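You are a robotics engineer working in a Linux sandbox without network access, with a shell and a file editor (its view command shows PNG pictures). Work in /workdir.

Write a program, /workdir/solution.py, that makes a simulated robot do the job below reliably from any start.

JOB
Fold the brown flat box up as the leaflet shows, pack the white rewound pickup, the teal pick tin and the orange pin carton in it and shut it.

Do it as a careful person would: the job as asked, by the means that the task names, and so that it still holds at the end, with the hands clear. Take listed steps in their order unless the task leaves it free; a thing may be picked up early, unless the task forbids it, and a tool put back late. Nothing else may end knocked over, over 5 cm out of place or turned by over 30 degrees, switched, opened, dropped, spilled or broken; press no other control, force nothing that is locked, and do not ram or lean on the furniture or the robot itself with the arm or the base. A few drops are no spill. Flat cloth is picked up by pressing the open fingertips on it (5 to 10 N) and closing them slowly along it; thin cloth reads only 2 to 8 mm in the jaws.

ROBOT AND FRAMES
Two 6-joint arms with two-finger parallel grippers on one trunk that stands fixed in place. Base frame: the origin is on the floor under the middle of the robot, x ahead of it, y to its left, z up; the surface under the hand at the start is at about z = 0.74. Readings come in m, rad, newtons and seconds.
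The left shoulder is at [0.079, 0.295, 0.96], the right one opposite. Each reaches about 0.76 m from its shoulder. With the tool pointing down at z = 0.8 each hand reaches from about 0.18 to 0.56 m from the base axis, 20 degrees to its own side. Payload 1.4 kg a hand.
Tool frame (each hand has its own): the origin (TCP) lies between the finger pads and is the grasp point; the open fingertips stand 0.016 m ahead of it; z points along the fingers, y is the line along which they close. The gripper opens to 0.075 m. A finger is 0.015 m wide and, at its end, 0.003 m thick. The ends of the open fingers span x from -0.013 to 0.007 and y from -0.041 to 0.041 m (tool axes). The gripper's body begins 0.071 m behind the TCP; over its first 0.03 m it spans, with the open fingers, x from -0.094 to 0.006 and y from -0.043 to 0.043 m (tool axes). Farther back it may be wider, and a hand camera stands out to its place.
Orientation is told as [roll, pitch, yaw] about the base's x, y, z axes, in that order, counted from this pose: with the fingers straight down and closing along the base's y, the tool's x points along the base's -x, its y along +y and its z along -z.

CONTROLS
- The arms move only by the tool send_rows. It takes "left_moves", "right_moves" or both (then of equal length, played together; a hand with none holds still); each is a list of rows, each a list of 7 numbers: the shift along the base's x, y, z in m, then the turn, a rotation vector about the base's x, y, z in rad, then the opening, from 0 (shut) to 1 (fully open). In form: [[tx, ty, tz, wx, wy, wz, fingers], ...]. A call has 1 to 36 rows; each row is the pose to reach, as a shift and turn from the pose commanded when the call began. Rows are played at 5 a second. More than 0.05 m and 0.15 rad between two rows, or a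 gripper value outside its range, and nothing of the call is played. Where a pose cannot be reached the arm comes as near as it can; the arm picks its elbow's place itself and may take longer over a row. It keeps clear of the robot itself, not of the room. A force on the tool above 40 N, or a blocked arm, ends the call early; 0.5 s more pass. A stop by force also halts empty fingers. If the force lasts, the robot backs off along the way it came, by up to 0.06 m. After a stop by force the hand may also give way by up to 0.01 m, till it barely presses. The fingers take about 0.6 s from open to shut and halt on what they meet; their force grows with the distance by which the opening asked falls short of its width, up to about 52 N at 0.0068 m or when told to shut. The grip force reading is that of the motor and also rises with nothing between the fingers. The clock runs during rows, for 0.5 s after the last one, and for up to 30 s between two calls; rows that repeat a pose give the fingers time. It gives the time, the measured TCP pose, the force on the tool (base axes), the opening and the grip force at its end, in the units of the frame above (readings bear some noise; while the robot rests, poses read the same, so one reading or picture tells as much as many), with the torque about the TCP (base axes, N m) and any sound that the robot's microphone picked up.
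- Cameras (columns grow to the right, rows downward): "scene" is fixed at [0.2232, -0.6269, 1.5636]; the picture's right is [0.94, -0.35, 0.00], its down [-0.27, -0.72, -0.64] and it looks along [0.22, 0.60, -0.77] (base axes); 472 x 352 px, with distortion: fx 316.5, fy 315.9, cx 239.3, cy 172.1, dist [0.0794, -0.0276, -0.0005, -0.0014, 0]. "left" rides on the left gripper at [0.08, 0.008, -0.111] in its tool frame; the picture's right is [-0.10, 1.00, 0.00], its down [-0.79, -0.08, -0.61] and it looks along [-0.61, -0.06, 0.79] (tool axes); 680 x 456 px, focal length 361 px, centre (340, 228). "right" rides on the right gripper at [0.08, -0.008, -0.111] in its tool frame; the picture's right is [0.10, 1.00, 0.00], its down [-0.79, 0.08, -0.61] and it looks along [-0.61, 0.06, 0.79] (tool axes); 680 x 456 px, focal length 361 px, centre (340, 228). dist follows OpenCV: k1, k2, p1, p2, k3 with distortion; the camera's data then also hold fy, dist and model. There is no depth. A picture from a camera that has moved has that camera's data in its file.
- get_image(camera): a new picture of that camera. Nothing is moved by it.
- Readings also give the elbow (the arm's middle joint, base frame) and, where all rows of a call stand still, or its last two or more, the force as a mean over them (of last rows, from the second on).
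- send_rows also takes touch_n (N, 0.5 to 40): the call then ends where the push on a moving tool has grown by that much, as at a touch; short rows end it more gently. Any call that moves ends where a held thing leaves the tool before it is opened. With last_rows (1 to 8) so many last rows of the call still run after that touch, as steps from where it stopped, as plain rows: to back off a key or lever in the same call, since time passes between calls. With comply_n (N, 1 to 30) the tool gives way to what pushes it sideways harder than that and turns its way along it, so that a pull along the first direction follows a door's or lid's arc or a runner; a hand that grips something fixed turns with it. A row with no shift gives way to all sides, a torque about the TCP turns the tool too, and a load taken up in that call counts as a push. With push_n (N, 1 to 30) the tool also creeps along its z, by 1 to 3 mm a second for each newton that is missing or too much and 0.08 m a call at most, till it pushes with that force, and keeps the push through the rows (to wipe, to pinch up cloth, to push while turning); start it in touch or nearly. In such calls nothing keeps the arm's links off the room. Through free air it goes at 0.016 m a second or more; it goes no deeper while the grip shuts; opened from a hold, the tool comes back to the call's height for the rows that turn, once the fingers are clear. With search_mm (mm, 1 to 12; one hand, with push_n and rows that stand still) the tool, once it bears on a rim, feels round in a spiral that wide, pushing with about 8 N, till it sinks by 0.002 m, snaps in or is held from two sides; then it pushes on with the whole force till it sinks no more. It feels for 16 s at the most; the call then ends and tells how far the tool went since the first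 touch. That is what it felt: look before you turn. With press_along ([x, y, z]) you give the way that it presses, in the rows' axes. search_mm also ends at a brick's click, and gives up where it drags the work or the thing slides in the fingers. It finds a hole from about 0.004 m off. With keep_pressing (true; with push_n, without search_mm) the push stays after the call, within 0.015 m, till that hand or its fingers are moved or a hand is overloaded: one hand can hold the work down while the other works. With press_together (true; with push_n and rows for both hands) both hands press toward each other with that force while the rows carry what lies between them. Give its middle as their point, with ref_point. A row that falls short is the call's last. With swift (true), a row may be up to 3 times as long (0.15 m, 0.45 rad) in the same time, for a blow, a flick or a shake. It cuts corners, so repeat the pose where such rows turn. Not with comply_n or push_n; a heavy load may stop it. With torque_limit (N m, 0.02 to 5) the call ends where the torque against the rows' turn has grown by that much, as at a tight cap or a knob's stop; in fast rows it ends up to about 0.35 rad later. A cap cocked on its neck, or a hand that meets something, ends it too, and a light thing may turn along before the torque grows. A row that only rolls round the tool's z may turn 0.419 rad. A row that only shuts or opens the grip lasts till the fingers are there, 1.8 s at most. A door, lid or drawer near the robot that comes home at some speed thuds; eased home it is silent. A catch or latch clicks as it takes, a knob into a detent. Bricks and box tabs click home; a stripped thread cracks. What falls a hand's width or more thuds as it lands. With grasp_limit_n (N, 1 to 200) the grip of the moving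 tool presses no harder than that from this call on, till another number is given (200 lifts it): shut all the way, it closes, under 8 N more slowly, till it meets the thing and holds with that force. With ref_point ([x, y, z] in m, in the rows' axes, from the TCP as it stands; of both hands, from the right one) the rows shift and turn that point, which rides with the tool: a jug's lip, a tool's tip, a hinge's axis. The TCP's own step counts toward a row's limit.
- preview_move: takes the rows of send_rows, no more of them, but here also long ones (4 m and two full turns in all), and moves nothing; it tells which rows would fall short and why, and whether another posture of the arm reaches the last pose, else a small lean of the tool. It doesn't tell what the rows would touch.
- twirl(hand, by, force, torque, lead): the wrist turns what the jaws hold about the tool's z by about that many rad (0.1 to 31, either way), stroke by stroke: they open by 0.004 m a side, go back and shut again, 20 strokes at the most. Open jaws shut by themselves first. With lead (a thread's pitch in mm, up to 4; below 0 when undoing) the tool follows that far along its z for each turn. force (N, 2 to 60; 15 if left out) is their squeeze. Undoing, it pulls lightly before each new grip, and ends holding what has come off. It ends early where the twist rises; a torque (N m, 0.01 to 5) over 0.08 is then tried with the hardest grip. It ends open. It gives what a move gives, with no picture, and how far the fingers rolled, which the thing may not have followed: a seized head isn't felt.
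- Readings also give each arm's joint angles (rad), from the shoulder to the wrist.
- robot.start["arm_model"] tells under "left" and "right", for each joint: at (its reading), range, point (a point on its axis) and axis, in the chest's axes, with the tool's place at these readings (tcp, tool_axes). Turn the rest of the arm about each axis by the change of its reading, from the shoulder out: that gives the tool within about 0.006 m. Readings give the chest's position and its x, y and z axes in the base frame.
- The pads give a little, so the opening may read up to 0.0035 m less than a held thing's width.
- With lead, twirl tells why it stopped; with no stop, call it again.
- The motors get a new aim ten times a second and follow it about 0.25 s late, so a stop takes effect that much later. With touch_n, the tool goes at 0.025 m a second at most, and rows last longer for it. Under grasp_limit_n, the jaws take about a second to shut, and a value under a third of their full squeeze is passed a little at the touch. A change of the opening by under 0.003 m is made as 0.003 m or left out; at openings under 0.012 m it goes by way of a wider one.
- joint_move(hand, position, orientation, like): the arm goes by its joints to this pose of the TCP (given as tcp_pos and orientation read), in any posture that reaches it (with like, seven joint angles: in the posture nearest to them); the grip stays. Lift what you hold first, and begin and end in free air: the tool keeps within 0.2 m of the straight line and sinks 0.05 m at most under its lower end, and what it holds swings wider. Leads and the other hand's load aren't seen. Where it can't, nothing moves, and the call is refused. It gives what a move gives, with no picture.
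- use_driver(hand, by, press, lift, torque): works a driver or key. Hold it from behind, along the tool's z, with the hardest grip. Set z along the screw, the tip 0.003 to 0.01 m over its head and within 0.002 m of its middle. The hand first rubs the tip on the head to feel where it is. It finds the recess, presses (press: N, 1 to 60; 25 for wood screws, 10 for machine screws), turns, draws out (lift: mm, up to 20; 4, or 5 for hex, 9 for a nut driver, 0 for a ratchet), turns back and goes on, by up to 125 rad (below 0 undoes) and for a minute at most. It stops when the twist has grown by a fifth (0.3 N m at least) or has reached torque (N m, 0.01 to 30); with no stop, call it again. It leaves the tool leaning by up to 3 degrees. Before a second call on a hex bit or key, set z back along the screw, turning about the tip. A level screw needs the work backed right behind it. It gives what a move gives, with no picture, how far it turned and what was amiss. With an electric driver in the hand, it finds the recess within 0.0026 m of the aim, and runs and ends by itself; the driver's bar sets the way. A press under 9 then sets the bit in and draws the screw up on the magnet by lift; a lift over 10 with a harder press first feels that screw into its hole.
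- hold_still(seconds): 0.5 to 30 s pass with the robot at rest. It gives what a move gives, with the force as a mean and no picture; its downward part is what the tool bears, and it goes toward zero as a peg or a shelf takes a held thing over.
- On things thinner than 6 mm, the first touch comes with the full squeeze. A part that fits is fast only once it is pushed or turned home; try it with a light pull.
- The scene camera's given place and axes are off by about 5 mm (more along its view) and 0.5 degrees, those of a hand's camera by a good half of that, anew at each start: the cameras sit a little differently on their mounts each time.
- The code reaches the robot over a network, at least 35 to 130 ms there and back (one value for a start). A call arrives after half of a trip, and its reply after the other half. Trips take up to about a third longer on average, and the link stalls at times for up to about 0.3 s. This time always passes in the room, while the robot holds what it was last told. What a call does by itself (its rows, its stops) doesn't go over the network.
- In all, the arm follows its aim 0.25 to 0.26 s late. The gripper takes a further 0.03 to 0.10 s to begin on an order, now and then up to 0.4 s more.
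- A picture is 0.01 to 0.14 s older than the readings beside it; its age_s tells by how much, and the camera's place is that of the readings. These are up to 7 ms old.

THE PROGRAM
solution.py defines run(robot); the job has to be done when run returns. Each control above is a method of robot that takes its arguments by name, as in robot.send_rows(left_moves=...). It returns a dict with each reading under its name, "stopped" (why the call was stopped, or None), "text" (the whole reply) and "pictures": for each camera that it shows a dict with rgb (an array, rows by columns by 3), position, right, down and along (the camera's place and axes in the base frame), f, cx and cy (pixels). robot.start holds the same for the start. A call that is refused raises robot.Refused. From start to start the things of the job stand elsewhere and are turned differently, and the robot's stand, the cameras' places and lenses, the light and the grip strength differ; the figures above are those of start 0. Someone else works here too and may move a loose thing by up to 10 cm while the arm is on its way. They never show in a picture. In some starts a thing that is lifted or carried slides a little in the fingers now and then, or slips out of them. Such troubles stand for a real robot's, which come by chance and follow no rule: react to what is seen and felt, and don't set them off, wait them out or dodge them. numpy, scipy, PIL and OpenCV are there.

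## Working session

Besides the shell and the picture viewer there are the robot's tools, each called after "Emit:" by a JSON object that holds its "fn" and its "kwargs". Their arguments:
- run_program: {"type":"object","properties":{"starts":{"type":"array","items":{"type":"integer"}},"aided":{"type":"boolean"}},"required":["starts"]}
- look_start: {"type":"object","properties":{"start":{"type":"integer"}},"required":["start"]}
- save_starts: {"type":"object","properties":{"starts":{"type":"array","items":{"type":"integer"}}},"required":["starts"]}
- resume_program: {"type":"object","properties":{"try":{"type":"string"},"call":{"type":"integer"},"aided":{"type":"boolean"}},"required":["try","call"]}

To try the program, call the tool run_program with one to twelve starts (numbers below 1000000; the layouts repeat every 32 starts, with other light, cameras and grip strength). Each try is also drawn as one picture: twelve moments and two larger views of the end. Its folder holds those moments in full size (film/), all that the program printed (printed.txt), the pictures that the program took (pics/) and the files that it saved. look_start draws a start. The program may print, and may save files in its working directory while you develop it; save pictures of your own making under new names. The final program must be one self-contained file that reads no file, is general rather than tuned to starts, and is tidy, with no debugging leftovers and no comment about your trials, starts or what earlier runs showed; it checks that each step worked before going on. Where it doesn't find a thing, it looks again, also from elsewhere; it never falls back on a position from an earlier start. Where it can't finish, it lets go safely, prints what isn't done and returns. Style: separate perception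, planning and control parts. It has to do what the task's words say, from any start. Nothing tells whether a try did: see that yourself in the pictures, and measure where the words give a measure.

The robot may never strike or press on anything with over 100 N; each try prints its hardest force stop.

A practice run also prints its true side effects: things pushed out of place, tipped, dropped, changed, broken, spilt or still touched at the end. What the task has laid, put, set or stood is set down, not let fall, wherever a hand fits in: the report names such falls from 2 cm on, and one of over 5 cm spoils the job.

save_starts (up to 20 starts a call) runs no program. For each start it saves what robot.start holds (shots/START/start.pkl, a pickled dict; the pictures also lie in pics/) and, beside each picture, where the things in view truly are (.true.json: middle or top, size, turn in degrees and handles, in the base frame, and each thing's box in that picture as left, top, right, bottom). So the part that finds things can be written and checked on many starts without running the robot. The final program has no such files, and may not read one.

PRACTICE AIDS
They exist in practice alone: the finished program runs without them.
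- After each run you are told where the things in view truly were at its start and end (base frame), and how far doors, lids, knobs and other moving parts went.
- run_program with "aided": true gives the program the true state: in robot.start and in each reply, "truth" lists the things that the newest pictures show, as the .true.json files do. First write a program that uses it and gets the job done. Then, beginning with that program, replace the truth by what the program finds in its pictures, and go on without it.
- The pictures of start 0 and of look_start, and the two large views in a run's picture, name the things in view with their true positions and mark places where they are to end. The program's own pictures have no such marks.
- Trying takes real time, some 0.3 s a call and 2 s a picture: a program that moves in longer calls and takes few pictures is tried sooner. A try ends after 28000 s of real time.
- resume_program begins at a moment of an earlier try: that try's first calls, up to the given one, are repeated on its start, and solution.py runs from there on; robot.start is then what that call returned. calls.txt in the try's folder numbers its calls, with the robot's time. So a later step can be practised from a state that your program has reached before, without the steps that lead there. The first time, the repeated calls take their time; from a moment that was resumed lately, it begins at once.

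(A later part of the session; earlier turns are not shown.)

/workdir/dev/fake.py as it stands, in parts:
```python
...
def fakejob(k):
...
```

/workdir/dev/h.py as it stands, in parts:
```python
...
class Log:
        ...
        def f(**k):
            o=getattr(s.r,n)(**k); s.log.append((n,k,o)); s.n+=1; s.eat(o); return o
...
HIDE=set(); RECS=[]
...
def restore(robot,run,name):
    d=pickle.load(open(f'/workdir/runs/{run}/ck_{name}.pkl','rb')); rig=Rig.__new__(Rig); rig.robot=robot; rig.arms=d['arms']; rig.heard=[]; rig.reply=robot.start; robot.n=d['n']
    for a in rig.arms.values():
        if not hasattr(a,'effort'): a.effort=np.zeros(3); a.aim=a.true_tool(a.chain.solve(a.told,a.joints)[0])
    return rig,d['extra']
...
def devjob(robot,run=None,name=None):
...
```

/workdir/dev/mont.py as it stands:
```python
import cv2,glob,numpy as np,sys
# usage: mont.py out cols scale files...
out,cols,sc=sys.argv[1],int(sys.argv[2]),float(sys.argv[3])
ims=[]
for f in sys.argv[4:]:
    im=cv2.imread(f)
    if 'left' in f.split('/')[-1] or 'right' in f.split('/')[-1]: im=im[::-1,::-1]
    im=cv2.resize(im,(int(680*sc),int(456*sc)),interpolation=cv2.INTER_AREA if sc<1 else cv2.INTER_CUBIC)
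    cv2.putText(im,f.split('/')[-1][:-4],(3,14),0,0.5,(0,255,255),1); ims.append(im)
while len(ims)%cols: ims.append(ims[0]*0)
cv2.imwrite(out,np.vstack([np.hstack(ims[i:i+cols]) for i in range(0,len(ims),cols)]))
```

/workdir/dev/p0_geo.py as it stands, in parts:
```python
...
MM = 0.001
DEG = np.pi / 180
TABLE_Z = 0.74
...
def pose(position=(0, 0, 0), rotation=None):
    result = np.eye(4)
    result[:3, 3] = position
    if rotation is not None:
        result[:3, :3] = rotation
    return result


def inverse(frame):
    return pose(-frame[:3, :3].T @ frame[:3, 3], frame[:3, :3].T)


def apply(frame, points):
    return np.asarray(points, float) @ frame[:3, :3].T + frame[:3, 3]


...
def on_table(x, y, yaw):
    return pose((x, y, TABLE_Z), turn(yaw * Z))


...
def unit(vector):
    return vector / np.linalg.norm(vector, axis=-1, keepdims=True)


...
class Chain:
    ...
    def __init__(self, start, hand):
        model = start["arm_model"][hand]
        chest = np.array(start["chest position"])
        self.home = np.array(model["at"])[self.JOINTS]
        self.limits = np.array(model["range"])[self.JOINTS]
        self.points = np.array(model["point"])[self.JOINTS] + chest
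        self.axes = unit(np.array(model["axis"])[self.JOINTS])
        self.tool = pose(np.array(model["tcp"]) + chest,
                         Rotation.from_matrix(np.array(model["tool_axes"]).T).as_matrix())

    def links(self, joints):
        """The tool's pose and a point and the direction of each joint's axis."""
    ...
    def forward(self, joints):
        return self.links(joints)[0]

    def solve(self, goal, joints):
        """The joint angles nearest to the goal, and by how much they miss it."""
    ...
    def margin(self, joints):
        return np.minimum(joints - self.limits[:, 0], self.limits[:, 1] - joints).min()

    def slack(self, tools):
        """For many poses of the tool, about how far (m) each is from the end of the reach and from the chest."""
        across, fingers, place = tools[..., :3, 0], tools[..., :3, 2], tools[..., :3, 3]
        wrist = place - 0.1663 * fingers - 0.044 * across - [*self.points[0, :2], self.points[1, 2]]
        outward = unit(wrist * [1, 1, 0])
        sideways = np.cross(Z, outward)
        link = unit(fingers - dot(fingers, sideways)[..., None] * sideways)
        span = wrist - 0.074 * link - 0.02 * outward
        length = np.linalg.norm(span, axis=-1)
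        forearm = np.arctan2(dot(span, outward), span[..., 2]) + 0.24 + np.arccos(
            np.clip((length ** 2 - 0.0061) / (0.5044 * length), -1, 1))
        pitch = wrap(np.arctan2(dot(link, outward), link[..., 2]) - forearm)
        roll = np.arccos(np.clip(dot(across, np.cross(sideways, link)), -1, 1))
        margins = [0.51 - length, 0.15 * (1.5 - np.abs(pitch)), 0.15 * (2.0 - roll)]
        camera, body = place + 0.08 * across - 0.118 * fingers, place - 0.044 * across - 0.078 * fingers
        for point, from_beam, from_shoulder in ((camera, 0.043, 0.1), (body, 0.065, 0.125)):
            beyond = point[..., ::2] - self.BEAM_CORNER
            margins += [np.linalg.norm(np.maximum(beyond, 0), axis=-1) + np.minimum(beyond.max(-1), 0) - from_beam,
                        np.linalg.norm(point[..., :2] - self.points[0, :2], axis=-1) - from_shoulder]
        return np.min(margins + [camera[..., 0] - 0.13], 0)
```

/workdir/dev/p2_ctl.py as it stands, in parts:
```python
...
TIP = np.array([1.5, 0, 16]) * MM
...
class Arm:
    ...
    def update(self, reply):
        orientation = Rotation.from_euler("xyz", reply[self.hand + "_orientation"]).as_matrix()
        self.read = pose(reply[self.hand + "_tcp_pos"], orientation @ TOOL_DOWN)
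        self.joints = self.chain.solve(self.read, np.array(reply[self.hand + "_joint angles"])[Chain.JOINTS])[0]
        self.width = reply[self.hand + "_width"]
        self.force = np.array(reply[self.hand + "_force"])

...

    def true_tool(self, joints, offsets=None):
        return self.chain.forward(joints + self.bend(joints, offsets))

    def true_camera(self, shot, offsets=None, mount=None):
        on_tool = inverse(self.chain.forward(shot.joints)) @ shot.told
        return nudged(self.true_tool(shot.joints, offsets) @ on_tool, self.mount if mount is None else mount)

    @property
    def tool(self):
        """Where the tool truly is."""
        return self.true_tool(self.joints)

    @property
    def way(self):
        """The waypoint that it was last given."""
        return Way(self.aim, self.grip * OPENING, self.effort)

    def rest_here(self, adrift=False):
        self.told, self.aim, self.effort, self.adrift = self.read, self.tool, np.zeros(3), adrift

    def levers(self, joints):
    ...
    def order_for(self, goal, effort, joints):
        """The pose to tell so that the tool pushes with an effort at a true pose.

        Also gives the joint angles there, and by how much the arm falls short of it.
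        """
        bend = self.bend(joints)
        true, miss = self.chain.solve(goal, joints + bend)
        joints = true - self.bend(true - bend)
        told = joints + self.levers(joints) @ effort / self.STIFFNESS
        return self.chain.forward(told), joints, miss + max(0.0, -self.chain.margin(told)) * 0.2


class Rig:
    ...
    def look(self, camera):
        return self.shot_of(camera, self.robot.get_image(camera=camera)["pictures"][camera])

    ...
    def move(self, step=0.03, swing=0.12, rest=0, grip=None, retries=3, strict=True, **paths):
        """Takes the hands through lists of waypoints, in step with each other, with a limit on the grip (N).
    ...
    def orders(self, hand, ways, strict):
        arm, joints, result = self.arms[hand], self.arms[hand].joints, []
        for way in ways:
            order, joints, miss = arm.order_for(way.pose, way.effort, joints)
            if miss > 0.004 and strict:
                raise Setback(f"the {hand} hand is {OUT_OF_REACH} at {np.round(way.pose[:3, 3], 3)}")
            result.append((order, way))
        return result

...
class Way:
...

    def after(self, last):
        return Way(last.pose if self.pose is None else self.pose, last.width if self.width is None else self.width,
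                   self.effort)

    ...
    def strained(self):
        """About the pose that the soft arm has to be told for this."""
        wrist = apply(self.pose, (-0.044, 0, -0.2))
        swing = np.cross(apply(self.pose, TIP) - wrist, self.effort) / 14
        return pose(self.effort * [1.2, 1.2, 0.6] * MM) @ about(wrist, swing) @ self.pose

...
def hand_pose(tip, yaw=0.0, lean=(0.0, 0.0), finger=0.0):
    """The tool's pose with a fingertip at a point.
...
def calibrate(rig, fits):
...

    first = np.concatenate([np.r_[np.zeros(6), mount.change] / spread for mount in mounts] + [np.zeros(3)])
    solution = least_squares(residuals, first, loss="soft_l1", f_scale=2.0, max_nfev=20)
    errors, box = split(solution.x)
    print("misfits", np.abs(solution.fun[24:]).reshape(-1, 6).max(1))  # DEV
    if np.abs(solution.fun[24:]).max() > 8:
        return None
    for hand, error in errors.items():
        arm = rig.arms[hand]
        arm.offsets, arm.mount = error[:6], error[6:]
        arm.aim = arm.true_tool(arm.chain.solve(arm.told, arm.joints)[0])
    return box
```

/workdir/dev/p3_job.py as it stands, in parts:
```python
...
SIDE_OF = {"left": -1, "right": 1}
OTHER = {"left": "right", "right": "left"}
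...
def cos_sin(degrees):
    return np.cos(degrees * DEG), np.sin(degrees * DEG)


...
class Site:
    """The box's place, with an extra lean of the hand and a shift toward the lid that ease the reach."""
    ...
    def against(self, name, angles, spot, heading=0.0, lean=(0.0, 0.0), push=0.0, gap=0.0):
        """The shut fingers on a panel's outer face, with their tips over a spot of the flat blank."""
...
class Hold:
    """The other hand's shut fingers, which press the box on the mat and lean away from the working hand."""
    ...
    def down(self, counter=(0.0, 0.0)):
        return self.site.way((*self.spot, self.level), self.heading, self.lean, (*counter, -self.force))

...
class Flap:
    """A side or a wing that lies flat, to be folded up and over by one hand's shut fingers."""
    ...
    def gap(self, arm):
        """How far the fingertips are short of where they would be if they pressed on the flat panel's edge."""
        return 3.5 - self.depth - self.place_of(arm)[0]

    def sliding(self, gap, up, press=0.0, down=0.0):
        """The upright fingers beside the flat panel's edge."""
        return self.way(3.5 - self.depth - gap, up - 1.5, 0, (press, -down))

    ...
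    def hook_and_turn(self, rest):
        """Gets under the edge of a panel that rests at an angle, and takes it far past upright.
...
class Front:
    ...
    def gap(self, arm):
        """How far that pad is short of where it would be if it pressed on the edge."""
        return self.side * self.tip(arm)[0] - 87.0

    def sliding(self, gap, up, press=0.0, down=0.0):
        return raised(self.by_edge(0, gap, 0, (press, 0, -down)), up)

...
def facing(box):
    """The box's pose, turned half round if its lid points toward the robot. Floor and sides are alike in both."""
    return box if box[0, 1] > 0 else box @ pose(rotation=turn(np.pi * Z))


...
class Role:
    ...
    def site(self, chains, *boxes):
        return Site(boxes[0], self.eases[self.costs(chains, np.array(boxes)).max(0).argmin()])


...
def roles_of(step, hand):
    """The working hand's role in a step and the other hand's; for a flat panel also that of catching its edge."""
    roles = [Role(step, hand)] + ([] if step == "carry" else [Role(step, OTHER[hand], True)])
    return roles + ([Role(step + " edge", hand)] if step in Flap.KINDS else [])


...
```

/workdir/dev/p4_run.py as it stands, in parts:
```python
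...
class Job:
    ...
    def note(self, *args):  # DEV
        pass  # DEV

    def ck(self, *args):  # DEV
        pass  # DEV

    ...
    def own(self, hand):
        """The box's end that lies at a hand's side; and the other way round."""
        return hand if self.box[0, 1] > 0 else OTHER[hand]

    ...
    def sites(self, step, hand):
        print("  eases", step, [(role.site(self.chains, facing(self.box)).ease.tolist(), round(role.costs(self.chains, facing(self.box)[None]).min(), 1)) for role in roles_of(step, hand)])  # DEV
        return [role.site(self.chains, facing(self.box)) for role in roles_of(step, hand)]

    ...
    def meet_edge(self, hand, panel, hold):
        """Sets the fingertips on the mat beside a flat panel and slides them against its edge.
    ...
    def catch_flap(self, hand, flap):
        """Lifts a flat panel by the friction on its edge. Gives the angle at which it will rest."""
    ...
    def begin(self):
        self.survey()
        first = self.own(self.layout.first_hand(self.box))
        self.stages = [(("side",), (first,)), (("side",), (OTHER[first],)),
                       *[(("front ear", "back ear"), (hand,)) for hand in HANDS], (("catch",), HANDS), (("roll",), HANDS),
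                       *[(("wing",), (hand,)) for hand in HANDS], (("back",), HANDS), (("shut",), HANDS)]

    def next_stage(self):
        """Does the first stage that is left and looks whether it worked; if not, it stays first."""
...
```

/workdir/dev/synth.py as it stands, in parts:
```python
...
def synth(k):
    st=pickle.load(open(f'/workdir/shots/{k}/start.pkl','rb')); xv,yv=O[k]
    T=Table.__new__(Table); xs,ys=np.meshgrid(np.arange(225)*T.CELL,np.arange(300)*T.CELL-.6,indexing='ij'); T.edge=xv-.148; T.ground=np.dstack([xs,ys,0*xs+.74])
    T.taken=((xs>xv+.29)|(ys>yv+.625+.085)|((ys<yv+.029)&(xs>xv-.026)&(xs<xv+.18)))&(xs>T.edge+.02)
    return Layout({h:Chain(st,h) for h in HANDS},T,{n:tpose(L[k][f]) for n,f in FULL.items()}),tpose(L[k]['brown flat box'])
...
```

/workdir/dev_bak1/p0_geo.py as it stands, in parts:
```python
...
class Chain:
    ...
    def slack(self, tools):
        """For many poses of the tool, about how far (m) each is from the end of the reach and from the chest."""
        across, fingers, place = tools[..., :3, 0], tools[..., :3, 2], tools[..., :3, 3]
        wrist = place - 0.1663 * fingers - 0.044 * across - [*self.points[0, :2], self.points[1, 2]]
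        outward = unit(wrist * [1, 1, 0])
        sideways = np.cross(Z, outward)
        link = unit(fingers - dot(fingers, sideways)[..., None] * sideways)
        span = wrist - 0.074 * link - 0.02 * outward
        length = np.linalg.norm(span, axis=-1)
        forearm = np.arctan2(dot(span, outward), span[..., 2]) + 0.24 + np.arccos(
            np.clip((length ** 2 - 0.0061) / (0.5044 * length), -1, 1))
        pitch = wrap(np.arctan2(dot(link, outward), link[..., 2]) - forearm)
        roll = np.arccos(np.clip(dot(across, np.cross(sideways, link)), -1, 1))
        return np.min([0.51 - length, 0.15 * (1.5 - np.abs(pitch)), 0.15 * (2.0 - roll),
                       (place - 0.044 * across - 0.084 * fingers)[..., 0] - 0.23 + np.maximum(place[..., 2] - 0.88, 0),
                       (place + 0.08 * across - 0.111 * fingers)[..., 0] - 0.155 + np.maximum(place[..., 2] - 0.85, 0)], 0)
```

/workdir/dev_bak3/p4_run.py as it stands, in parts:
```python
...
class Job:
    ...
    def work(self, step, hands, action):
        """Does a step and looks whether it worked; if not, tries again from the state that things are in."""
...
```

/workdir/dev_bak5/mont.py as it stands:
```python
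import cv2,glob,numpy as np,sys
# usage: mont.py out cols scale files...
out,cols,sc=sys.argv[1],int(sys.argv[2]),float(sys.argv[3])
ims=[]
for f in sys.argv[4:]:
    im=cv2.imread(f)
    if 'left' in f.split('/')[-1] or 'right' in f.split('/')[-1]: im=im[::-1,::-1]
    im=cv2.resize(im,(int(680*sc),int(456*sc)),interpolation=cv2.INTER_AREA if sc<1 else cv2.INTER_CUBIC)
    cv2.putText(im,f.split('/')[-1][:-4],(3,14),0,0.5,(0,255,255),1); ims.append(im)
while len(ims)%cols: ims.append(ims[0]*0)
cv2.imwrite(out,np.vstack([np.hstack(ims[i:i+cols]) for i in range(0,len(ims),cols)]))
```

```bash
cd /workdir; cat dev/synth.py | head -40; cat > dev/t_keys.py <<'E'
"""do the key ways bound the real paths?"""
from fake import *
import p3_job,io,contextlib
def dense():
    j=fakejob(23); j.out=io.StringIO(); rec={}; cur=[None]
    j.sites=lambda step,hand:(cur.__setitem__(0,(step,hand)),[Site(facing(j.box))]*len(roles_of(step,hand)))[1]
    send=j.rig.send
    def s2(orders,grip):
        if cur[0]:
            for h,o in orders.items():
                for told,way in o:
                    if apply(way.pose,TIP)[2]<TABLE_Z+(.2 if cur[0][0] in('back','shut') else .09): rec.setdefault((*cur[0],h),[]).append(inverse(j.box)@way.strained())
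        return send(orders,grip)
    j.rig.send=s2
    for name in ('stand_by','inspect','pack'):
        def wrapf(f):
            def g(*a,**k):
                c=cur[0]; cur[0]=None; r=f(*a,**k); cur[0]=c if f.__name__=='inspect' and c and c[0]=='back' else None; return r
            return g
        setattr(j,name,wrapf(getattr(j,name)))
    with contextlib.redirect_stdout(j.out):
        j.begin()
        while j.stages: cur[0]=None; j.next_stage()
    return j,rec
if __name__=='__main__':
    p4_run.sight=lambda *a:[]
    j,rec=dense()
    places=np.array(list(product(np.arange(.26,.5,.015),np.arange(-.15,.16,.03),np.arange(-120,-59,10)*DEG))); boxes=np.array([on_table(*p) for p in places])
    for (step,hand,h),P in rec.items():
        P=np.array(P); roles=[r for r in roles_of(step,hand) if r.hand==h]; ch=j.chains[h]
        key=np.min([ch.slack(boxes[:,None]@r.poses[0]).min(1) for r in roles],0); D=ch.slack(boxes[:,None]@P)
        ok=key>.004; gap=(np.minimum(key,.012)-D.min(1))*ok; w=np.argsort(-gap)[:1]
        for i in w:
            k=D[i].argmin(); print(f'{step:10s}{hand[0]}{h[0]} ok{ok.mean():.2f} over4mm {(gap>.004).sum()/max(ok.sum(),1):.2f} worst {gap[i]*1000:.0f} at',(places[i]*[1000,1000,1/DEG]).round(),'row',k,len(P),'tip',apply(P[k],TIP)*1000)
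E
cd dev; OMP_NUM_THREADS=1 python3 t_keys.py
```

```text
from h import *
from p3_job import *
L=pickle.load(open('/workdir/tmp/layouts.pkl','rb')); O=pickle.load(open('/workdir/tmp/offsets.pkl','rb'))
O.update({2:(.458,-.279),8:(.258,-.229),12:(.358,-.279),14:(.458,-.429),17:(.358,-.379),18:(.458,-.329),23:(.358,-.379),27:(.458,-.429),30:(.358,-.329)})
FULL={'pickup':'white rewound pickup','tin':'teal pick tin','carton':'orange pin carton'}
def tpose(t): return on_table(*t['centre'][:2],t['yaw']*DEG)
def synth(k):
    st=pickle.load(open(f'/workdir/shots/{k}/start.pkl','rb')); xv,yv=O[k]
    T=Table.__new__(Table); xs,ys=np.meshgrid(np.arange(225)*T.CELL,np.arange(300)*T.CELL-.6,indexing='ij'); T.edge=xv-.148; T.ground=np.dstack([xs,ys,0*xs+.74])
    T.taken=((xs>xv+.29)|(ys>yv+.625+.085)|((ys<yv+.029)&(xs>xv-.026)&(xs<xv+.18)))&(xs>T.edge+.02)
    return Layout({h:Chain(st,h) for h in HANDS},T,{n:tpose(L[k][f]) for n,f in FULL.items()}),tpose(L[k]['brown flat box'])
def fmt(B): return f'({B[0,3]*1000:.0f},{B[1,3]*1000:.0f},{yaw_of(B)/DEG:.0f})'
side      ll ok0.69 over4mm 0.00 worst 5 at [ 440.  -30. -110.] row 0 86 tip [-147.4    0.    70.7]
side      lr ok0.81 over4mm 0.04 worst 28 at [ 470. -120.  -60.] row 57 58 tip [50.  0. 85.]
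side      rr ok0.69 over4mm 0.00 worst 5 at [440.  30. -70.] row 0 86 tip [147.4   0.   70.7]
side      rl ok0.81 over4mm 0.04 worst 28 at [ 470.  120. -120.] row 57 58 tip [-50.   0.  85.]
front ear lr ok0.66 over4mm 0.07 worst 9 at [350. -60. -60.] row 0 27 tip [ 55.  140.   70.7]
front ear ll ok0.16 over4mm 0.01 worst 16 at [ 455.  -60. -100.] row 113 117 tip [-125.    0.   85.]
back ear  ll ok0.62 over4mm 0.06 worst 29 at [260. 150. -70.] row 48 58 tip [-112.6    0.    74.1]
back ear  lr ok0.80 over4mm 0.34 worst 96 at [410.  60. -60.] row 0 17 tip [ 55. 115.  75.]
front ear rl ok0.66 over4mm 0.07 worst 9 at [ 350.   60. -120.] row 0 27 tip [-55.  140.   70.7]
front ear rr ok0.17 over4mm 0.01 worst 16 at [455.  60. -80.] row 113 117 tip [125.   0.  85.]
back ear  rr ok0.62 over4mm 0.06 worst 30 at [ 260. -150. -110.] row 48 58 tip [112.6   0.   74.1]
back ear  rl ok0.80 over4mm 0.34 worst 96 at [ 410.  -60. -120.] row 0 17 tip [-55. 115.  75.]
catch     ll ok0.37 over4mm 0.07 worst 7 at [ 335.  -90. -120.] row 23 51 tip [ -24.8 -128.7   -1.7]
catch     lr ok0.80 over4mm 0.03 worst 10 at [470. -90. -60.] row 0 34 tip [30.   2.  70.7]
roll      ll ok0.53 over4mm 0.04 worst 5 at [ 440.  -90. -110.] row 79 80 tip [-30. -52.  73.]
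roll      lr ok0.81 over4mm 0.11 worst 71 at [ 470. -150.  -60.] row 17 18 tip [130.  40.  80.]
wing      ll ok0.66 over4mm 0.00 worst 5 at [ 380.    0. -110.] row 0 87 tip [-135.   166.    70.7]
wing      lr ok0.78 over4mm 0.05 worst 10 at [ 425. -150.  -60.] row 58 59 tip [ 50. 150.  85.]
wing      rr ok0.67 over4mm 0.00 worst 5 at [380.   0. -70.] row 0 87 tip [135.  166.   70.7]
wing      rl ok0.78 over4mm 0.05 worst 10 at [ 425.  150. -120.] row 58 59 tip [-50. 150.  85.]
back      rl ok0.85 over4mm 0.07 worst 66 at [ 485.  -90. -120.] row 0 30 tip [-180.1  -22.4  123.1]
back      rr ok0.19 over4mm 0.45 worst 52 at [ 350. -120.  -70.] row 57 93 tip [ 70.9 158.  149.4]
shut      lr ok0.75 over4mm 0.09 worst 74 at [470. 150. -60.] row 0 41 tip [178.1 -23.6 122.1]
shut      ll ok0.62 over4mm 0.00 worst 16 at [ 410. -150.  -60.] row 0 64 tip [-103.6   25.6  162.7]
```

```bash
cd /workdir; cat tmp/sh2.sh; cat runs/081_start47/cks.txt | tr '\n' ' '; tmp/sh2.sh 081_start47 "^wing" 48 230
```

```text
#!/bin/bash
# usage: sh2.sh run from-pattern nlines width
sed -n "/$2/,\$p" /workdir/runs/$1/log.txt | head -${3:-30} | sed -E 's/ (LS|RS)=(89|9[0-3]) / /g; s/ (LS|RS)=(89|9[0-3]) / /g; s/ (lfe|rfe|lbe|rbe)=(8[0-9]|90|-4[0-9]|-3[89])\b//g; s/ FW=(89|90)//; s/ box\[[^]]*\] -?[0-9]+ t0//; s/, /,/g; s/tip//g' | cut -c1-${4:-150}
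s0 27 side10_0 30 side9_0 55 side9_1 68 ears8_0 84 ears7_0 104 catch6_0 124 roll5_0 138 r130 142 wing4_0 156 wing3_0 172 wing3_1 188 wing3_2 199 wing3_3 210 wing left 0
  eases wing [([0.0,0.0,0.0],np.float64(0.0)),([0.0,0.0,0.0],np.float64(0.0)),([0.0,0.0,0.0],np.float64(0.0))]
[158] 469s touch: rbe=76 IW=89 |l [-135.2,164.7,-0.9] P[-0.2,0.2,-3.6] w0
[159] 471s push: rbe=76 IW=89 |l [-124.2,163.3,0.4] P[13.1,0.7,-6.4] w0
[160] 474s bite: rbe=76 IW=89 |l [-124.9,163.5,0.2] P[13.7,1.4,-5.8] w0
[161] 477s caught 41 41: rbe=76 IW=89 lw=42 |l [-116.2,163.4,23.1] P[13.5,0.8,-4.6] w0
[163] 486s peak: rbe=76 IW=89 lw=172 |l [-66.1,159.8,3.4] P[1.4,-0.4,-9.5] w0
  [169] fit wing l n228 s0.94 d[-0.3,0.4,-0.8] 0.1 lw?=104/102
  [172] fit wing r n212 s1.00 d[-2.5,-0.6,-0.9] 0.4 
wing right 0
  eases wing [([0.0,-7.0,0.0],np.float64(0.2)),([0.0,0.0,0.0],np.float64(0.0)),([0.0,-7.0,0.0],np.float64(0.2))]
[174] 519s touch: rbe=76 IW=89 lw=102 |r [136.1,162.1,-4.9] P[0.3,-1.1,-0.1] w0
[175] 521s push: rbe=76 IW=89 lw=102 |r [125.1,159.9,-5.0] P[-13.1,2.9,-7.7] w0
[176] 524s bite: rbe=76 IW=89 lw=102 |r [125.6,161.2,-3.2] P[-14.3,3.0,-7.6] w0
[177] 526s caught 41 44: rbe=76 IW=89 lw=102 rw=48 |r [115.5,161.8,21.1] P[-13.3,2.7,-7.0] w0
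[179] 535s peak: rbe=76 IW=89 lw=102 rw=56 |r [61.2,148.9,-5.7] P[-0.2,2.2,-10.3] w0
  [185] fit wing r n178 s0.99 d[0.4,1.0,-0.3] -0.2 rw?=55/56
wing: not yet as it should be: right wing
  [188] fit wing r n214 s1.01 d[0.4,0.2,-0.3] 0.0 rw?=55/56
wing right 1
  eases wing [([0.0,-7.0,0.0],np.float64(0.2)),([0.0,0.0,0.0],np.float64(0.0)),([0.0,-7.0,0.0],np.float64(0.2))]
[190] 573s peak: rbe=76 lw=102 rw=56 |r [61.9,146.8,-4.8] P[-0.4,1.9,-8.7] w0
  [196] fit wing r n229 s1.04 d[0.0,0.1,-0.4] -0.0 rw?=55/56
wing: not yet as it should be: right wing
  [199] fit wing r n221 s1.02 d[0.0,-0.1,-0.3] 0.0 rw?=55/56
wing right 2
  eases wing [([0.0,-7.0,0.0],np.float64(0.2)),([0.0,0.0,0.0],np.float64(0.0)),([0.0,-7.0,0.0],np.float64(0.2))]
[201] 610s peak: rbe=76 IW=89 lw=102 rw=56 |r [62.0,147.0,-5.0] P[-0.1,1.7,-8.4] w0
  [207] fit wing r n227 s1.05 d[-0.2,0.4,-0.4] 0.0 rw?=55/56
wing: not yet as it should be: right wing
  [210] fit wing r n229 s1.06 d[-0.0,-0.0,-0.2] -0.0 rw?=55/56
wing right 3
  eases wing [([0.0,-7.0,0.0],np.float64(0.2)),([0.0,0.0,0.0],np.float64(0.0)),([0.0,-7.0,0.0],np.float64(0.2))]
[212] 645s peak: rbe=76 lw=102 rw=56 |r [62.5,146.1,-4.7] P[-0.2,1.9,-8.5] w0
  [218] fit wing r n223 s1.02 d[-0.1,-0.1,-0.2] 0.0 rw?=55/56
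wing: not yet as it should be: right wing
GIVEUP the step 'wing' fails
```

```bash
cd /workdir; python3 - <<'E'
import re
s=open('dev/p0_geo.py').read()
a=s.index("        margins = [0.51 - length")
s=s[:a]+'''        return np.min([0.51 - length, 0.15 * (1.5 - np.abs(pitch)), 0.15 * (2.0 - roll),
                       self.off_chest(pose(-self.drift) @ tools)], 0)

    def off_chest(self, tools):
        """For many poses that the tool is told, how far the hand stays from the robot's own body."""
        across, fingers, place = tools[..., :3, 0], tools[..., :3, 2], tools[..., :3, 3]
        camera, body = place + 0.08 * across - 0.118 * fingers, place - 0.044 * across - 0.078 * fingers
        margins = [camera[..., 0] - 0.13]
        for point, from_beam, from_shoulder in ((camera, 0.043, 0.1), (body, 0.065, 0.125)):
            beyond = point[..., ::2] - self.BEAM_CORNER
            margins += [np.linalg.norm(np.maximum(beyond, 0), axis=-1) + np.minimum(beyond.max(-1), 0) - from_beam,
                        np.linalg.norm(point[..., :2] - self.points[0, :2], axis=-1) - from_shoulder]
        return np.min(margins, 0)

    def way_off_chest(self, tool):
        """The least shift that keeps the hand off the robot's body."""
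        gap, *nearby = self.off_chest(np.array([pose(shift) @ tool for shift in (0 * X, MM * X, MM * Y, MM * Z)]))
        return max(4 * MM - gap, 0) * unit(np.array(nearby) - gap)
'''
s=s.replace('''                         Rotation.from_matrix(np.array(model["tool_axes"]).T).as_matrix())
''','''                         Rotation.from_matrix(np.array(model["tool_axes"]).T).as_matrix())
        self.drift = np.zeros(3)  # From the told to the true place of a hand that is near the chest.
''')
s=s.replace('''        """For many poses of the tool, about how far (m) each is from the end of the reach and from the chest."""''','''        """For many true poses of the tool, about how far (m) each is from the end of the reach and from the chest."""''')
open('dev/p0_geo.py','w').write(s)
s=open('dev/p2_ctl.py').read()
s=s.replace('''        return self.chain.forward(told), joints, miss + max(0.0, -self.chain.margin(told)) * 0.2
''','''        order = self.chain.forward(told)
        shift = self.chain.way_off_chest(order)
        return pose(shift) @ order, joints, miss + max(0.0, -self.chain.margin(told)) * 0.2 + np.linalg.norm(shift)

    def adopt(self, offsets, mount):
        """Takes on calibrated joint offsets and a camera mount."""
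        self.offsets, self.mount = offsets, mount
        self.aim = self.true_tool(self.chain.solve(self.told, self.joints)[0])
        near = self.chain.solve(hand_pose((0.25, 0.55 * self.chain.points[0, 1], TABLE_Z)), self.joints)[0]
        self.chain.drift = apply(self.true_tool(near), -0.08 * Z) - apply(self.chain.forward(near), -0.08 * Z)
''')
s=s.replace('''        arm = rig.arms[hand]
        arm.offsets, arm.mount = error[:6], error[6:]
        arm.aim = arm.true_tool(arm.chain.solve(arm.told, arm.joints)[0])
''','''        rig.arms[hand].adopt(error[:6], error[6:])
''')
s=s.replace("            if miss > 0.004 and strict:","            if miss > way.leeway and strict:")
s=s.replace('''    def after(self, last):''','''    @property
    def leeway(self):
        """By how much the hand may fall short of it: more in the air above the box than at work."""
        return 30 * MM if apply(self.pose, TIP)[2] > TABLE_Z + 0.065 and not self.effort.any() else 8 * MM

    def after(self, last):''')
open('dev/p2_ctl.py','w').write(s)
s=open('dev/h.py').read()
s=s.replace("        if not hasattr(a,'effort')","        if not hasattr(a.chain,'drift'): aim=a.aim; a.adopt(a.offsets,a.mount); a.aim=aim\n        if not hasattr(a,'effort')")
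open('dev/h.py','w').write(s)
E
cat > tmp/ear1.py <<'E'
import sys; sys.path.insert(0,'/workdir/dev')
from synth import *
import p3_job
lay,B=synth(20); ch=lay.chains['left']
def ear(site,hand,stroke,angle,push,along,head=130):
    side=SIDE_OF[hand]; c,s=cos_sin(max(angle,0))
    heading=-side*np.clip(angle,0,40) if stroke=="front first" else side*min(180-angle,head)
    slope=20 if stroke=="front first" else np.interp(angle,[2,20,50,90],[35,30,18,14])
    al=along*np.interp(angle,[50,100],[1,0])*(stroke!='front first')
    lean=(side*(slope*c+al*s),-slope*s+al*c)
    return site.against(f"{hand} front ear",{f"{hand} side":88,f"{hand} front ear":angle},(side*108,-92),heading,lean,push)
xs=np.arange(.29,.48,.01)
for along in (0,15,25):
    W_=[ear(Site(np.eye(4)),'left','front second',a,1.4,along) for a in (2,12,26,40,54,70,90,120,148)]
    W1=[ear(Site(np.eye(4)),'left','front first',a,1.4,along) for a in (-54,-20,10,40,72)]
    print('along',along,' x:',' '.join(f'{x*1000:4.0f}' for x in xs))
    for y,yaw in ((0,-90),(.05,-90),(.1,-90),(.05,-75),(.05,-105),(0,-105)):
        bs=np.array([on_table(x,y,yaw*DEG) for x in xs]); P=np.array([w.strained() for w in W_]); sl=ch.slack(bs[:,None]@P); s1=ch.slack(bs[:,None]@np.array([w.strained() for w in W1]))
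        print(f'{y:5.2f} {yaw:5d}',' '.join(f'{v*1000:3.0f}{"abcdefghi"[k]}' for v,k in zip(sl.min(1),sl.argmin(1))))
        if along==0: print('   first   ',' '.join(f'{v*1000:3.0f}{"abcdefghi"[k]}' for v,k in zip(s1.min(1),s1.argmin(1))))
E
cd dev; python3 ../tmp/ear1.py
```

```text
along 0  x:  290  300  310  320  330  340  350  360  370  380  390  400  410  420  430  440  450  460  470
 0.00   -90 -52d -50d -44c -36c -27c -18c  -8c   1c  11c  21c  31c  41c  49a  46a  44a  41a  38a  36a  31i
   first    -17c -10e -10e -10e -10e  -9e  -5e   1e   8e  16e  25e  34e  43e  52e  62e  71e  81e  90e 100e
 0.05   -90 -52d -50d -44c -36c -27c -18c  -8c   1c  11c  21c  23a  20a  18a  16a  14a  12a  10a   8a   7a
   first    -17c -10e -10e -10e -10e  -9e  -5e   1e   8e  16e  25e  34e  43e  52e  62e  71e  81e  90e 100e
 0.10   -90 -52d -50d -44c -36c -27c -18c -13a -15a -16a -17a -18a -19a -20a -21a -22a -23a -23a -24a -24a
   first    -24b -16b -10e -10e -10e  -9e  -5e   1e   8e  16e  25e  34e  43e  52e  62e  71e  81e  90e 100e
 0.05   -75 -53e -52d -51d -49c -43c -35c -25c -16c  -6c   3c  13c  23c  33c  43c  53c  63b  73b  65i  56i
   first    -43b -33b -23b -13b -10e  -9e  -5e   1e   6b   9b  14b  20b  26b  34b  42b  51b  59b  68b  77b
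 0.05  -105 -42d -36a -39a -42a -44a -46a -48a -50a -51a -53a -54a -55a -57a -58a -59a -60a -61a -61a -62a
   first    -10e -10e -10e -10e  -8e  -3e   3e  10e  18e  27e  36e  45e  54e  64e  73e  83e  93e  95a  85a
 0.00  -105 -42d -34d -24d -15d  -5d  -6a -10a -13a -15a -18a -21a -23a -25a -27a -29a -31a -33a -34a -36a
   first    -10e -10e -10e -10e  -8e  -3e   3e  10e  18e  27e  36e  45e  54e  64e  73e  83e  93e  89a  79a
along 15  x:  290  300  310  320  330  340  350  360  370  380  390  400  410  420  430  440  450  460  470
 0.00   -90 -39d -32d -23d -14d  -5d   4d  14d  24d  33d  34a  31a  28a  25a  23a  20a  18a  16a  14a  12a
 0.05   -90 -39d -32d -23d -14d  -5d   4d   7a   4a   2a  -1a  -3a  -5a  -6a  -8a -10a -11a -12a -14a -15a
 0.10   -90 -39d -32d -32a -33a -34a -35a -36a -37a -37a -38a -39a -39a -40a -40a -41a -41a -42a -42a -42a
 0.05   -75 -44d -43c -38c -32c -23c -15c  -6c   4c  13c  23c  33c  43c  52c  62c  66a  64a  61a  59a  56i
 0.05  -105 -51a -53a -55a -57a -59a -61a -62a -63a -65a -66a -67a -68a -69a -70a -71a -72a -72a -73a -74a
 0.00  -105 -20e -15a -19a -22a -25a -28a -31a -33a -35a -37a -39a -41a -43a -45a -46a -48a -49a -51a -52a
along 25  x:  290  300  310  320  330  340  350  360  370  380  390  400  410  420  430  440  450  460  470
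 0.00   -90 -28e -20e -11e  -2e   8e  17e  23a  19a  16a  14a  11a   8a   6a   4a   2a  -0a  -2a  -4a  -5a
 0.05   -90 -28e -20e -11e  -6a  -8a -11a -13a -15a -17a -19a -20a -22a -23a -24a -26a -27a -28a -29a -30a
 0.10   -90 -44a -45a -46a -47a -48a -48a -49a -50a -50a -51a -51a -52a -52a -52a -53a -53a -53a -54a -54a
 0.05   -75 -41d -36d -29d -20d -11d  -2d   7d  17d  26d  36d  46d  53a  50a  48a  46a  43a  42a  40a  38a
 0.05  -105 -62a -63a -65a -67a -68a -69a -70a -72a -73a -74a -75a -75a -76a -77a -78a -78a -79a -80a -80a
 0.00  -105 -29a -32a -35a -37a -40a -42a -44a -46a -48a -50a -51a -53a -55a -56a -57a -58a -60a -61a -62a
```

```bash
cd /workdir; cat dev/t_8.py dev/plot.py; python3 dev/mont.py tmp/m.png 3 1.2 shots/8/pics/*scene.png shots/20/pics/*scene.png shots/24/pics/*scene.png; ls runs | grep start40
```

```text
from plot import *
import p4_run
d=pickle.load(open('../runs/078_start40/ck_s0.pkl','rb')); st=d['extra']['state']; lay=Layout(st['chains'],st['table'],st['items']); B=d['extra']['B']
lay2,B2=synth(8); lay3,B3=synth(20)
cv2.imwrite('../tmp/m.png',np.hstack([draw(lay,st['items'],[B]),draw(lay2,st['items'],[B2]),draw(lay3,{n:tpose(L[20][f]) for n,f in FULL.items()},[B3])]))
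ang={'left side':92,'right side':92}
for name,l in (('real8',lay),('syn20',lay3)):
  outline=lowest_of(box_points(ang,10),16*MM)
  places=np.array(list(product(np.arange(.27,.42,.01),np.arange(-.06,.2,.02),np.arange(-150,-29,10)*DEG))); boxes=np.array([on_table(*p) for p in places])
  ly=l.lying_costs(boxes,outline); ok=ly<12; boxes=boxes[ok]; ly=ly[ok]; print(name,ok.sum())
  for steps,hands in [(("front ear","back ear"),("left",)),(("front ear","back ear"),("right",)),(("catch",),HANDS),(("roll",),HANDS),(("wing",),("left",)),(("wing",),("right",)),(("back",),HANDS),(("shut",),HANDS)]:
    c=np.min([l.step_costs(boxes,steps,h) for h in hands],0)+ly; i=c.argmin(); print('  ',steps,hands,round(c[i],1),round(ly[i],1),fmt(boxes[i]))
from synth import *
def draw(lay,items,boxes,angles={},sc=2):
    im=np.full((225,300,3),200,np.uint8); im[lay.table.taken]=(90,90,160); im[lay.table.ground[...,0]<lay.table.edge]=(120,120,120); im[lay.table.ground[...,0]<.157]=(60,60,60)
    im=cv2.resize(im,None,fx=sc,fy=sc,interpolation=cv2.INTER_NEAREST)
    px=lambda P:np.int32(((P[:,:2]-Table.CORNER)/Table.CELL*sc)[:,::-1])
    for n,p in items.items(): cv2.fillPoly(im,[cv2.convexHull(px(apply(p,ITEMS[n].surface())))],(0,140,255))
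    fr=panel_frames({k:v*DEG for k,v in angles.items()})
    for i,B in enumerate(boxes):
        col=[(0,0,200),(0,150,0),(200,0,0),(150,0,150),(0,150,150)][i%5]
        for n,p in PANELS.items(): cv2.polylines(im,[px(apply(B@fr[n],np.c_[p.outline,p.outline[:,0]*0]))],True,col,1)
    return im[::-1,::-1]
if __name__=='__main__':
    ims=[]
    for k in map(int,sys.argv[1:]):
        lay,B=synth(k); ims.append(draw(lay,{n:tpose(L[k][f]) for n,f in FULL.items()},[B])); print(k,lay.table.edge)
    cv2.imwrite('../tmp/m.png',np.hstack(ims))
078_start40
```

View /workdir/tmp/m.png

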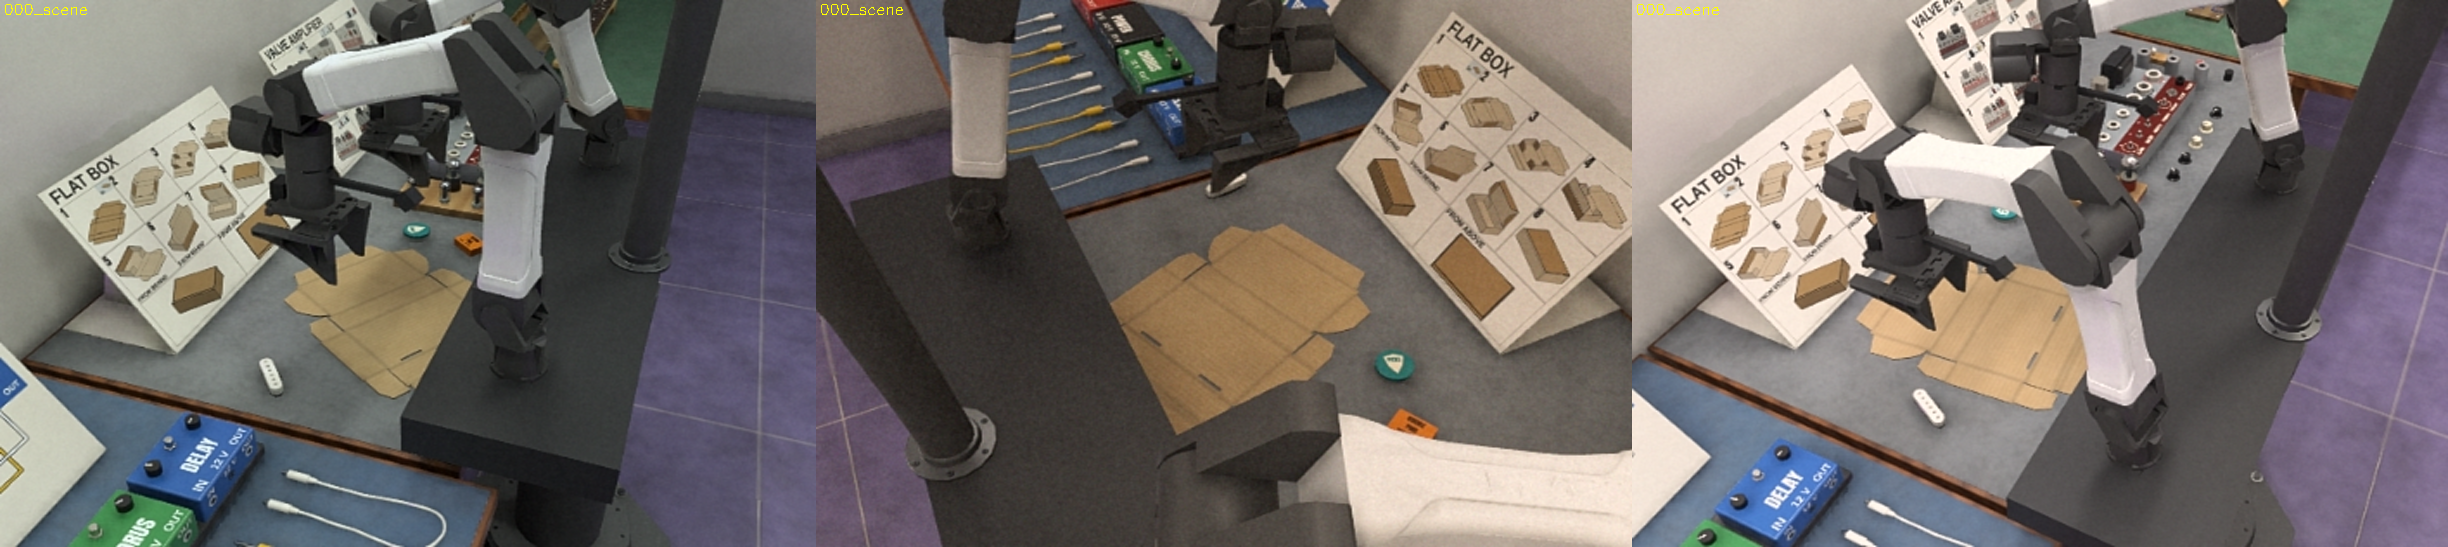

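```bash
cd /workdir; sed -i 's/al=along\*np.interp(angle,\[50,100\],\[1,0\])/al=along*np.interp(angle,[2,24,60,110],[0,1,1,0])/; s/for along in (0,15,25)/for along in (15,22)/' tmp/ear1.py; cd dev; python3 ../tmp/ear1.py; cd ..; cat > solution.py <<'E'
import sys; sys.path.insert(0,'/workdir/dev')
from h import *
from p3_job import *
import p4_run
@main
def run(robot):
    j=devjob(robot,'081_start47','wing3_0'); HIDE.update(['LS','RS','lfe','rfe','lbe','rbe','FW','top','IW','lw'])
    hand,kind='right','wing'; self=j
    site, held, at_edge = self.sites(kind, hand)
    rig, flap, hold, end = self.rig, Flap(site, hand, kind), Hold(held, OTHER[hand], kind), self.own(hand)
    flat = Flap(at_edge, hand, kind)
    self.meet_edge(hand, flat, hold)
    rest = self.catch_flap(hand, flat)
    flap.site = Site(flat.site.box, site.ease)
    rig.move(**{hand: [flat.sliding(11, 0.6 * flat.depth)]}, step=0.012); j.note(f'rest {rest:.0f}',hand); j.ck('hook')
    for i,w in enumerate(flap.hook_and_turn(rest)):
        rig.move(**{hand:[w], hold.hand: [hold.down()]}, step=0.012)
        j.note(f'{i} aim{(apply(inverse(j.box)@w.pose,TIP)*1000).round(1)} f{w.effort@j.box[:3,:3]}',hand)
        if i in (2,11,13): rig.look('scene')
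E
```

```text
along 15  x:  290  300  310  320  330  340  350  360  370  380  390  400  410  420  430  440  450  460  470
 0.00   -90 -44a -38a -30a -21a -12a  -3a   7a  17a  26a  36a  46a  53a  49a  46a  44a  41a  38a  36a  31i
 0.05   -90 -44a -38a -30a -21a -12a  -3a   7a  17a  26a  26a  23a  20a  18a  16a  14a  12a  10a   8a   7a
 0.10   -90 -44a -38a -30a -21a -12a -12a -13a -15a -16a -17a -18a -19a -20a -21a -22a -23a -23a -24a -24a
 0.05   -75 -46a -46a -46a -43a -37a -28a -20a -10a  -1a   9a  18a  28a  38a  48a  58a  68a  73i  65i  56i
 0.05  -105 -33a -36a -39a -42a -44a -46a -48a -50a -51a -53a -54a -55a -57a -58a -59a -60a -61a -61a -62a
 0.00  -105 -19d  -9d  -0d   1a  -3a  -6a -10a -13a -15a -18a -21a -23a -25a -27a -29a -31a -33a -34a -36a
along 22  x:  290  300  310  320  330  340  350  360  370  380  390  400  410  420  430  440  450  460  470
 0.00   -90 -44a -38a -30a -21a -12a  -3a   7a  17a  26a  36a  46a  49c  46c  43c  40c  38c  35c  33c  31c
 0.05   -90 -44a -38a -30a -21a -12a  -3a   7a  17a  26a  24c  22c  19c  17c  15c  12c  11c   9c   7c   5c
 0.10   -90 -44a -38a -30a -21a -12a -12a -13a -15a -16a -17a -18a -19a -20a -21a -22a -23a -23a -24a -24a
 0.05   -75 -46a -46a -46a -43a -37a -28a -20a -10a  -1a   9a  18a  28a  38a  48a  58a  68a  73i  65i  56i
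 0.05  -105 -33a -36a -39a -42a -44a -46a -48a -50a -51a -53a -54a -55a -57a -58a -59a -60a -61a -61a -62a
 0.00  -105 -16a  -6a   3a   1a  -3a  -6a -10a -13a -15a -18a -21a -23a -25a -27a -29a -31a -33a -34a -36a
```

Emit:
{"fn": "resume_program", "kwargs": {"try": "081_start47", "call": 172, "aided": true}}

```text
start 47: the program ran to its end; ended at 548 s after 33 calls; force stops 0; side effects: flat box lid is still touched; picture: runs/082_start47/film.png
truly, at the start (base frame, m): brown flat box middle [0.444, 0.07, 0.741], turned -101.0 degrees; white rewound pickup middle [0.395, 0.305, 0.749], turned -68.0 degrees; brown flat box inside top [0.446, 0.07, 0.743], turned -101.0 degrees; teal pick tin middle [0.558, -0.139, 0.748], turned -168.0 degrees; orange pin carton middle [0.393, -0.137, 0.748], turned 55.0 degrees; brown flat box inner wall middle [0.319, 0.093, 0.741], turned to -0.0 degrees (shut 90.0, open 0.0); brown flat box wall top middle [0.343, 0.089, 0.741], turned to -0.0 degrees (shut 90.0, open 0.0); black amplifier knob middle [0.35, -0.42, 0.749], turned -130.0 degrees; black amplifier knob middle [0.35, -0.48, 0.749], turned -105.0 degrees; brown flat box front wall middle [0.367, 0.084, 0.741], turned to -0.0 degrees (shut 90.0, open 0.0); rectifier valve middle [0.408, -0.331, 0.794], turned -55.0 degrees; brown flat box left front ear middle [0.387, 0.201, 0.741], turned to -0.0 degrees (shut 90.0, open 0.0); brown flat box right front ear middle [0.344, -0.031, 0.741], turned to -0.0 degrees (shut 90.0, open 0.0); small valve middle [0.408, -0.279, 0.778], turned -90.0 degrees; brown flat box left side middle [0.466, 0.186, 0.741], turned to 0.0 degrees (shut 90.0, open 0.0); power valve middle [0.47, -0.331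, 0.788], turned -70.0 degrees
truly, at the end (base frame, m): brown flat box middle [0.386, 0.07, 0.742], turned -87.0 degrees; white rewound pickup middle [0.395, 0.305, 0.749], turned -68.0 degrees; brown flat box inside top [0.387, 0.07, 0.743], turned -87.0 degrees; teal pick tin middle [0.558, -0.139, 0.748], turned -168.0 degrees; orange pin carton middle [0.454, -0.139, 0.748], turned 56.0 degrees; brown flat box left lid wing middle [0.535, 0.167, 0.757], turned to 101.5 degrees (shut 90.0, open 0.0); brown flat box right lid wing middle [0.544, -0.024, 0.753], turned to 50.5 degrees (shut 90.0, open 0.0); brown flat box lid middle [0.537, 0.078, 0.741], turned to 0.2 degrees (shut 90.0, open 0.0); brown flat box back wall middle [0.464, 0.074, 0.741], turned to -0.2 degrees (shut 90.0, open 0.0); brown flat box left back ear middle [0.438, 0.145, 0.763], turned to 83.9 degrees (shut 90.0, open 0.0); brown flat box right back ear middle [0.448, 0.001, 0.762], turned to 75.8 degrees (shut 90.0, open 0.0); brown flat box lid flap middle [0.605, 0.081, 0.741], turned to 0.2 degrees (shut 90.0, open 0.0); brown flat box left side middle [0.381, 0.166, 0.763], turned to 90.1 degrees (shut 90.0, open 0.0); brown flat box right side middle [0.391, -0.026, 0.763], turned to 91.6 degrees (shut 90.0, open 0.0); brown flat box left front ear middle [0.329, 0.136, 0.763], turned to 89.5 degrees (shut 90.0, open 0.0); brown flat box inner wall middle [0.336, 0.067, 0.763], turned to 89.4 degrees (shut 90.0, open 0.0)
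truly, parts that move: brown flat box inner wall turns from 90 (shut) to 0 (open) degrees: -0 at the start, -0 to 109 on the way, 89.4 at the end; brown flat box wall top turns from 90 (shut) to 0 (open) degrees: -0 at the start, -0 to 98.8 on the way, 89.6 at the end; brown flat box front wall turns from 90 (shut) to 0 (open) degrees: -0 at the start, -1.6 to 90.6 on the way, 89.3 at the end; brown flat box left front ear turns from 90 (shut) to 0 (open) degrees: -0 at the start, -78 to 146.4 on the way, 89.5 at the end; brown flat box right front ear turns from 90 (shut) to 0 (open) degrees: -0 at the start, -78.4 to 151.7 on the way, 89.6 at the end; brown flat box left side turns from 90 (shut) to 0 (open) degrees: 0 at the start, 0 to 160.6 on the way, 90.1 at the end; brown flat box right side turns from 90 (shut) to 0 (open) degrees: 0 at the start, 0 to 160.7 on the way, 91.6 at the end; brown flat box back wall turns from 90 (shut) to 0 (open) degrees: -0 at the start, -0.2 to 3.2 on the way, -0.2 at the end
[205] 548s 23 aim[ 67.7 166.    5.2] f[ -3.4   0.  -13.6]: rw=50 box[386, 70, 742] -87 t0 |r tip[61.7, 147.7, -5.5] P[-0.4, 2.1, -10.0] w0
```

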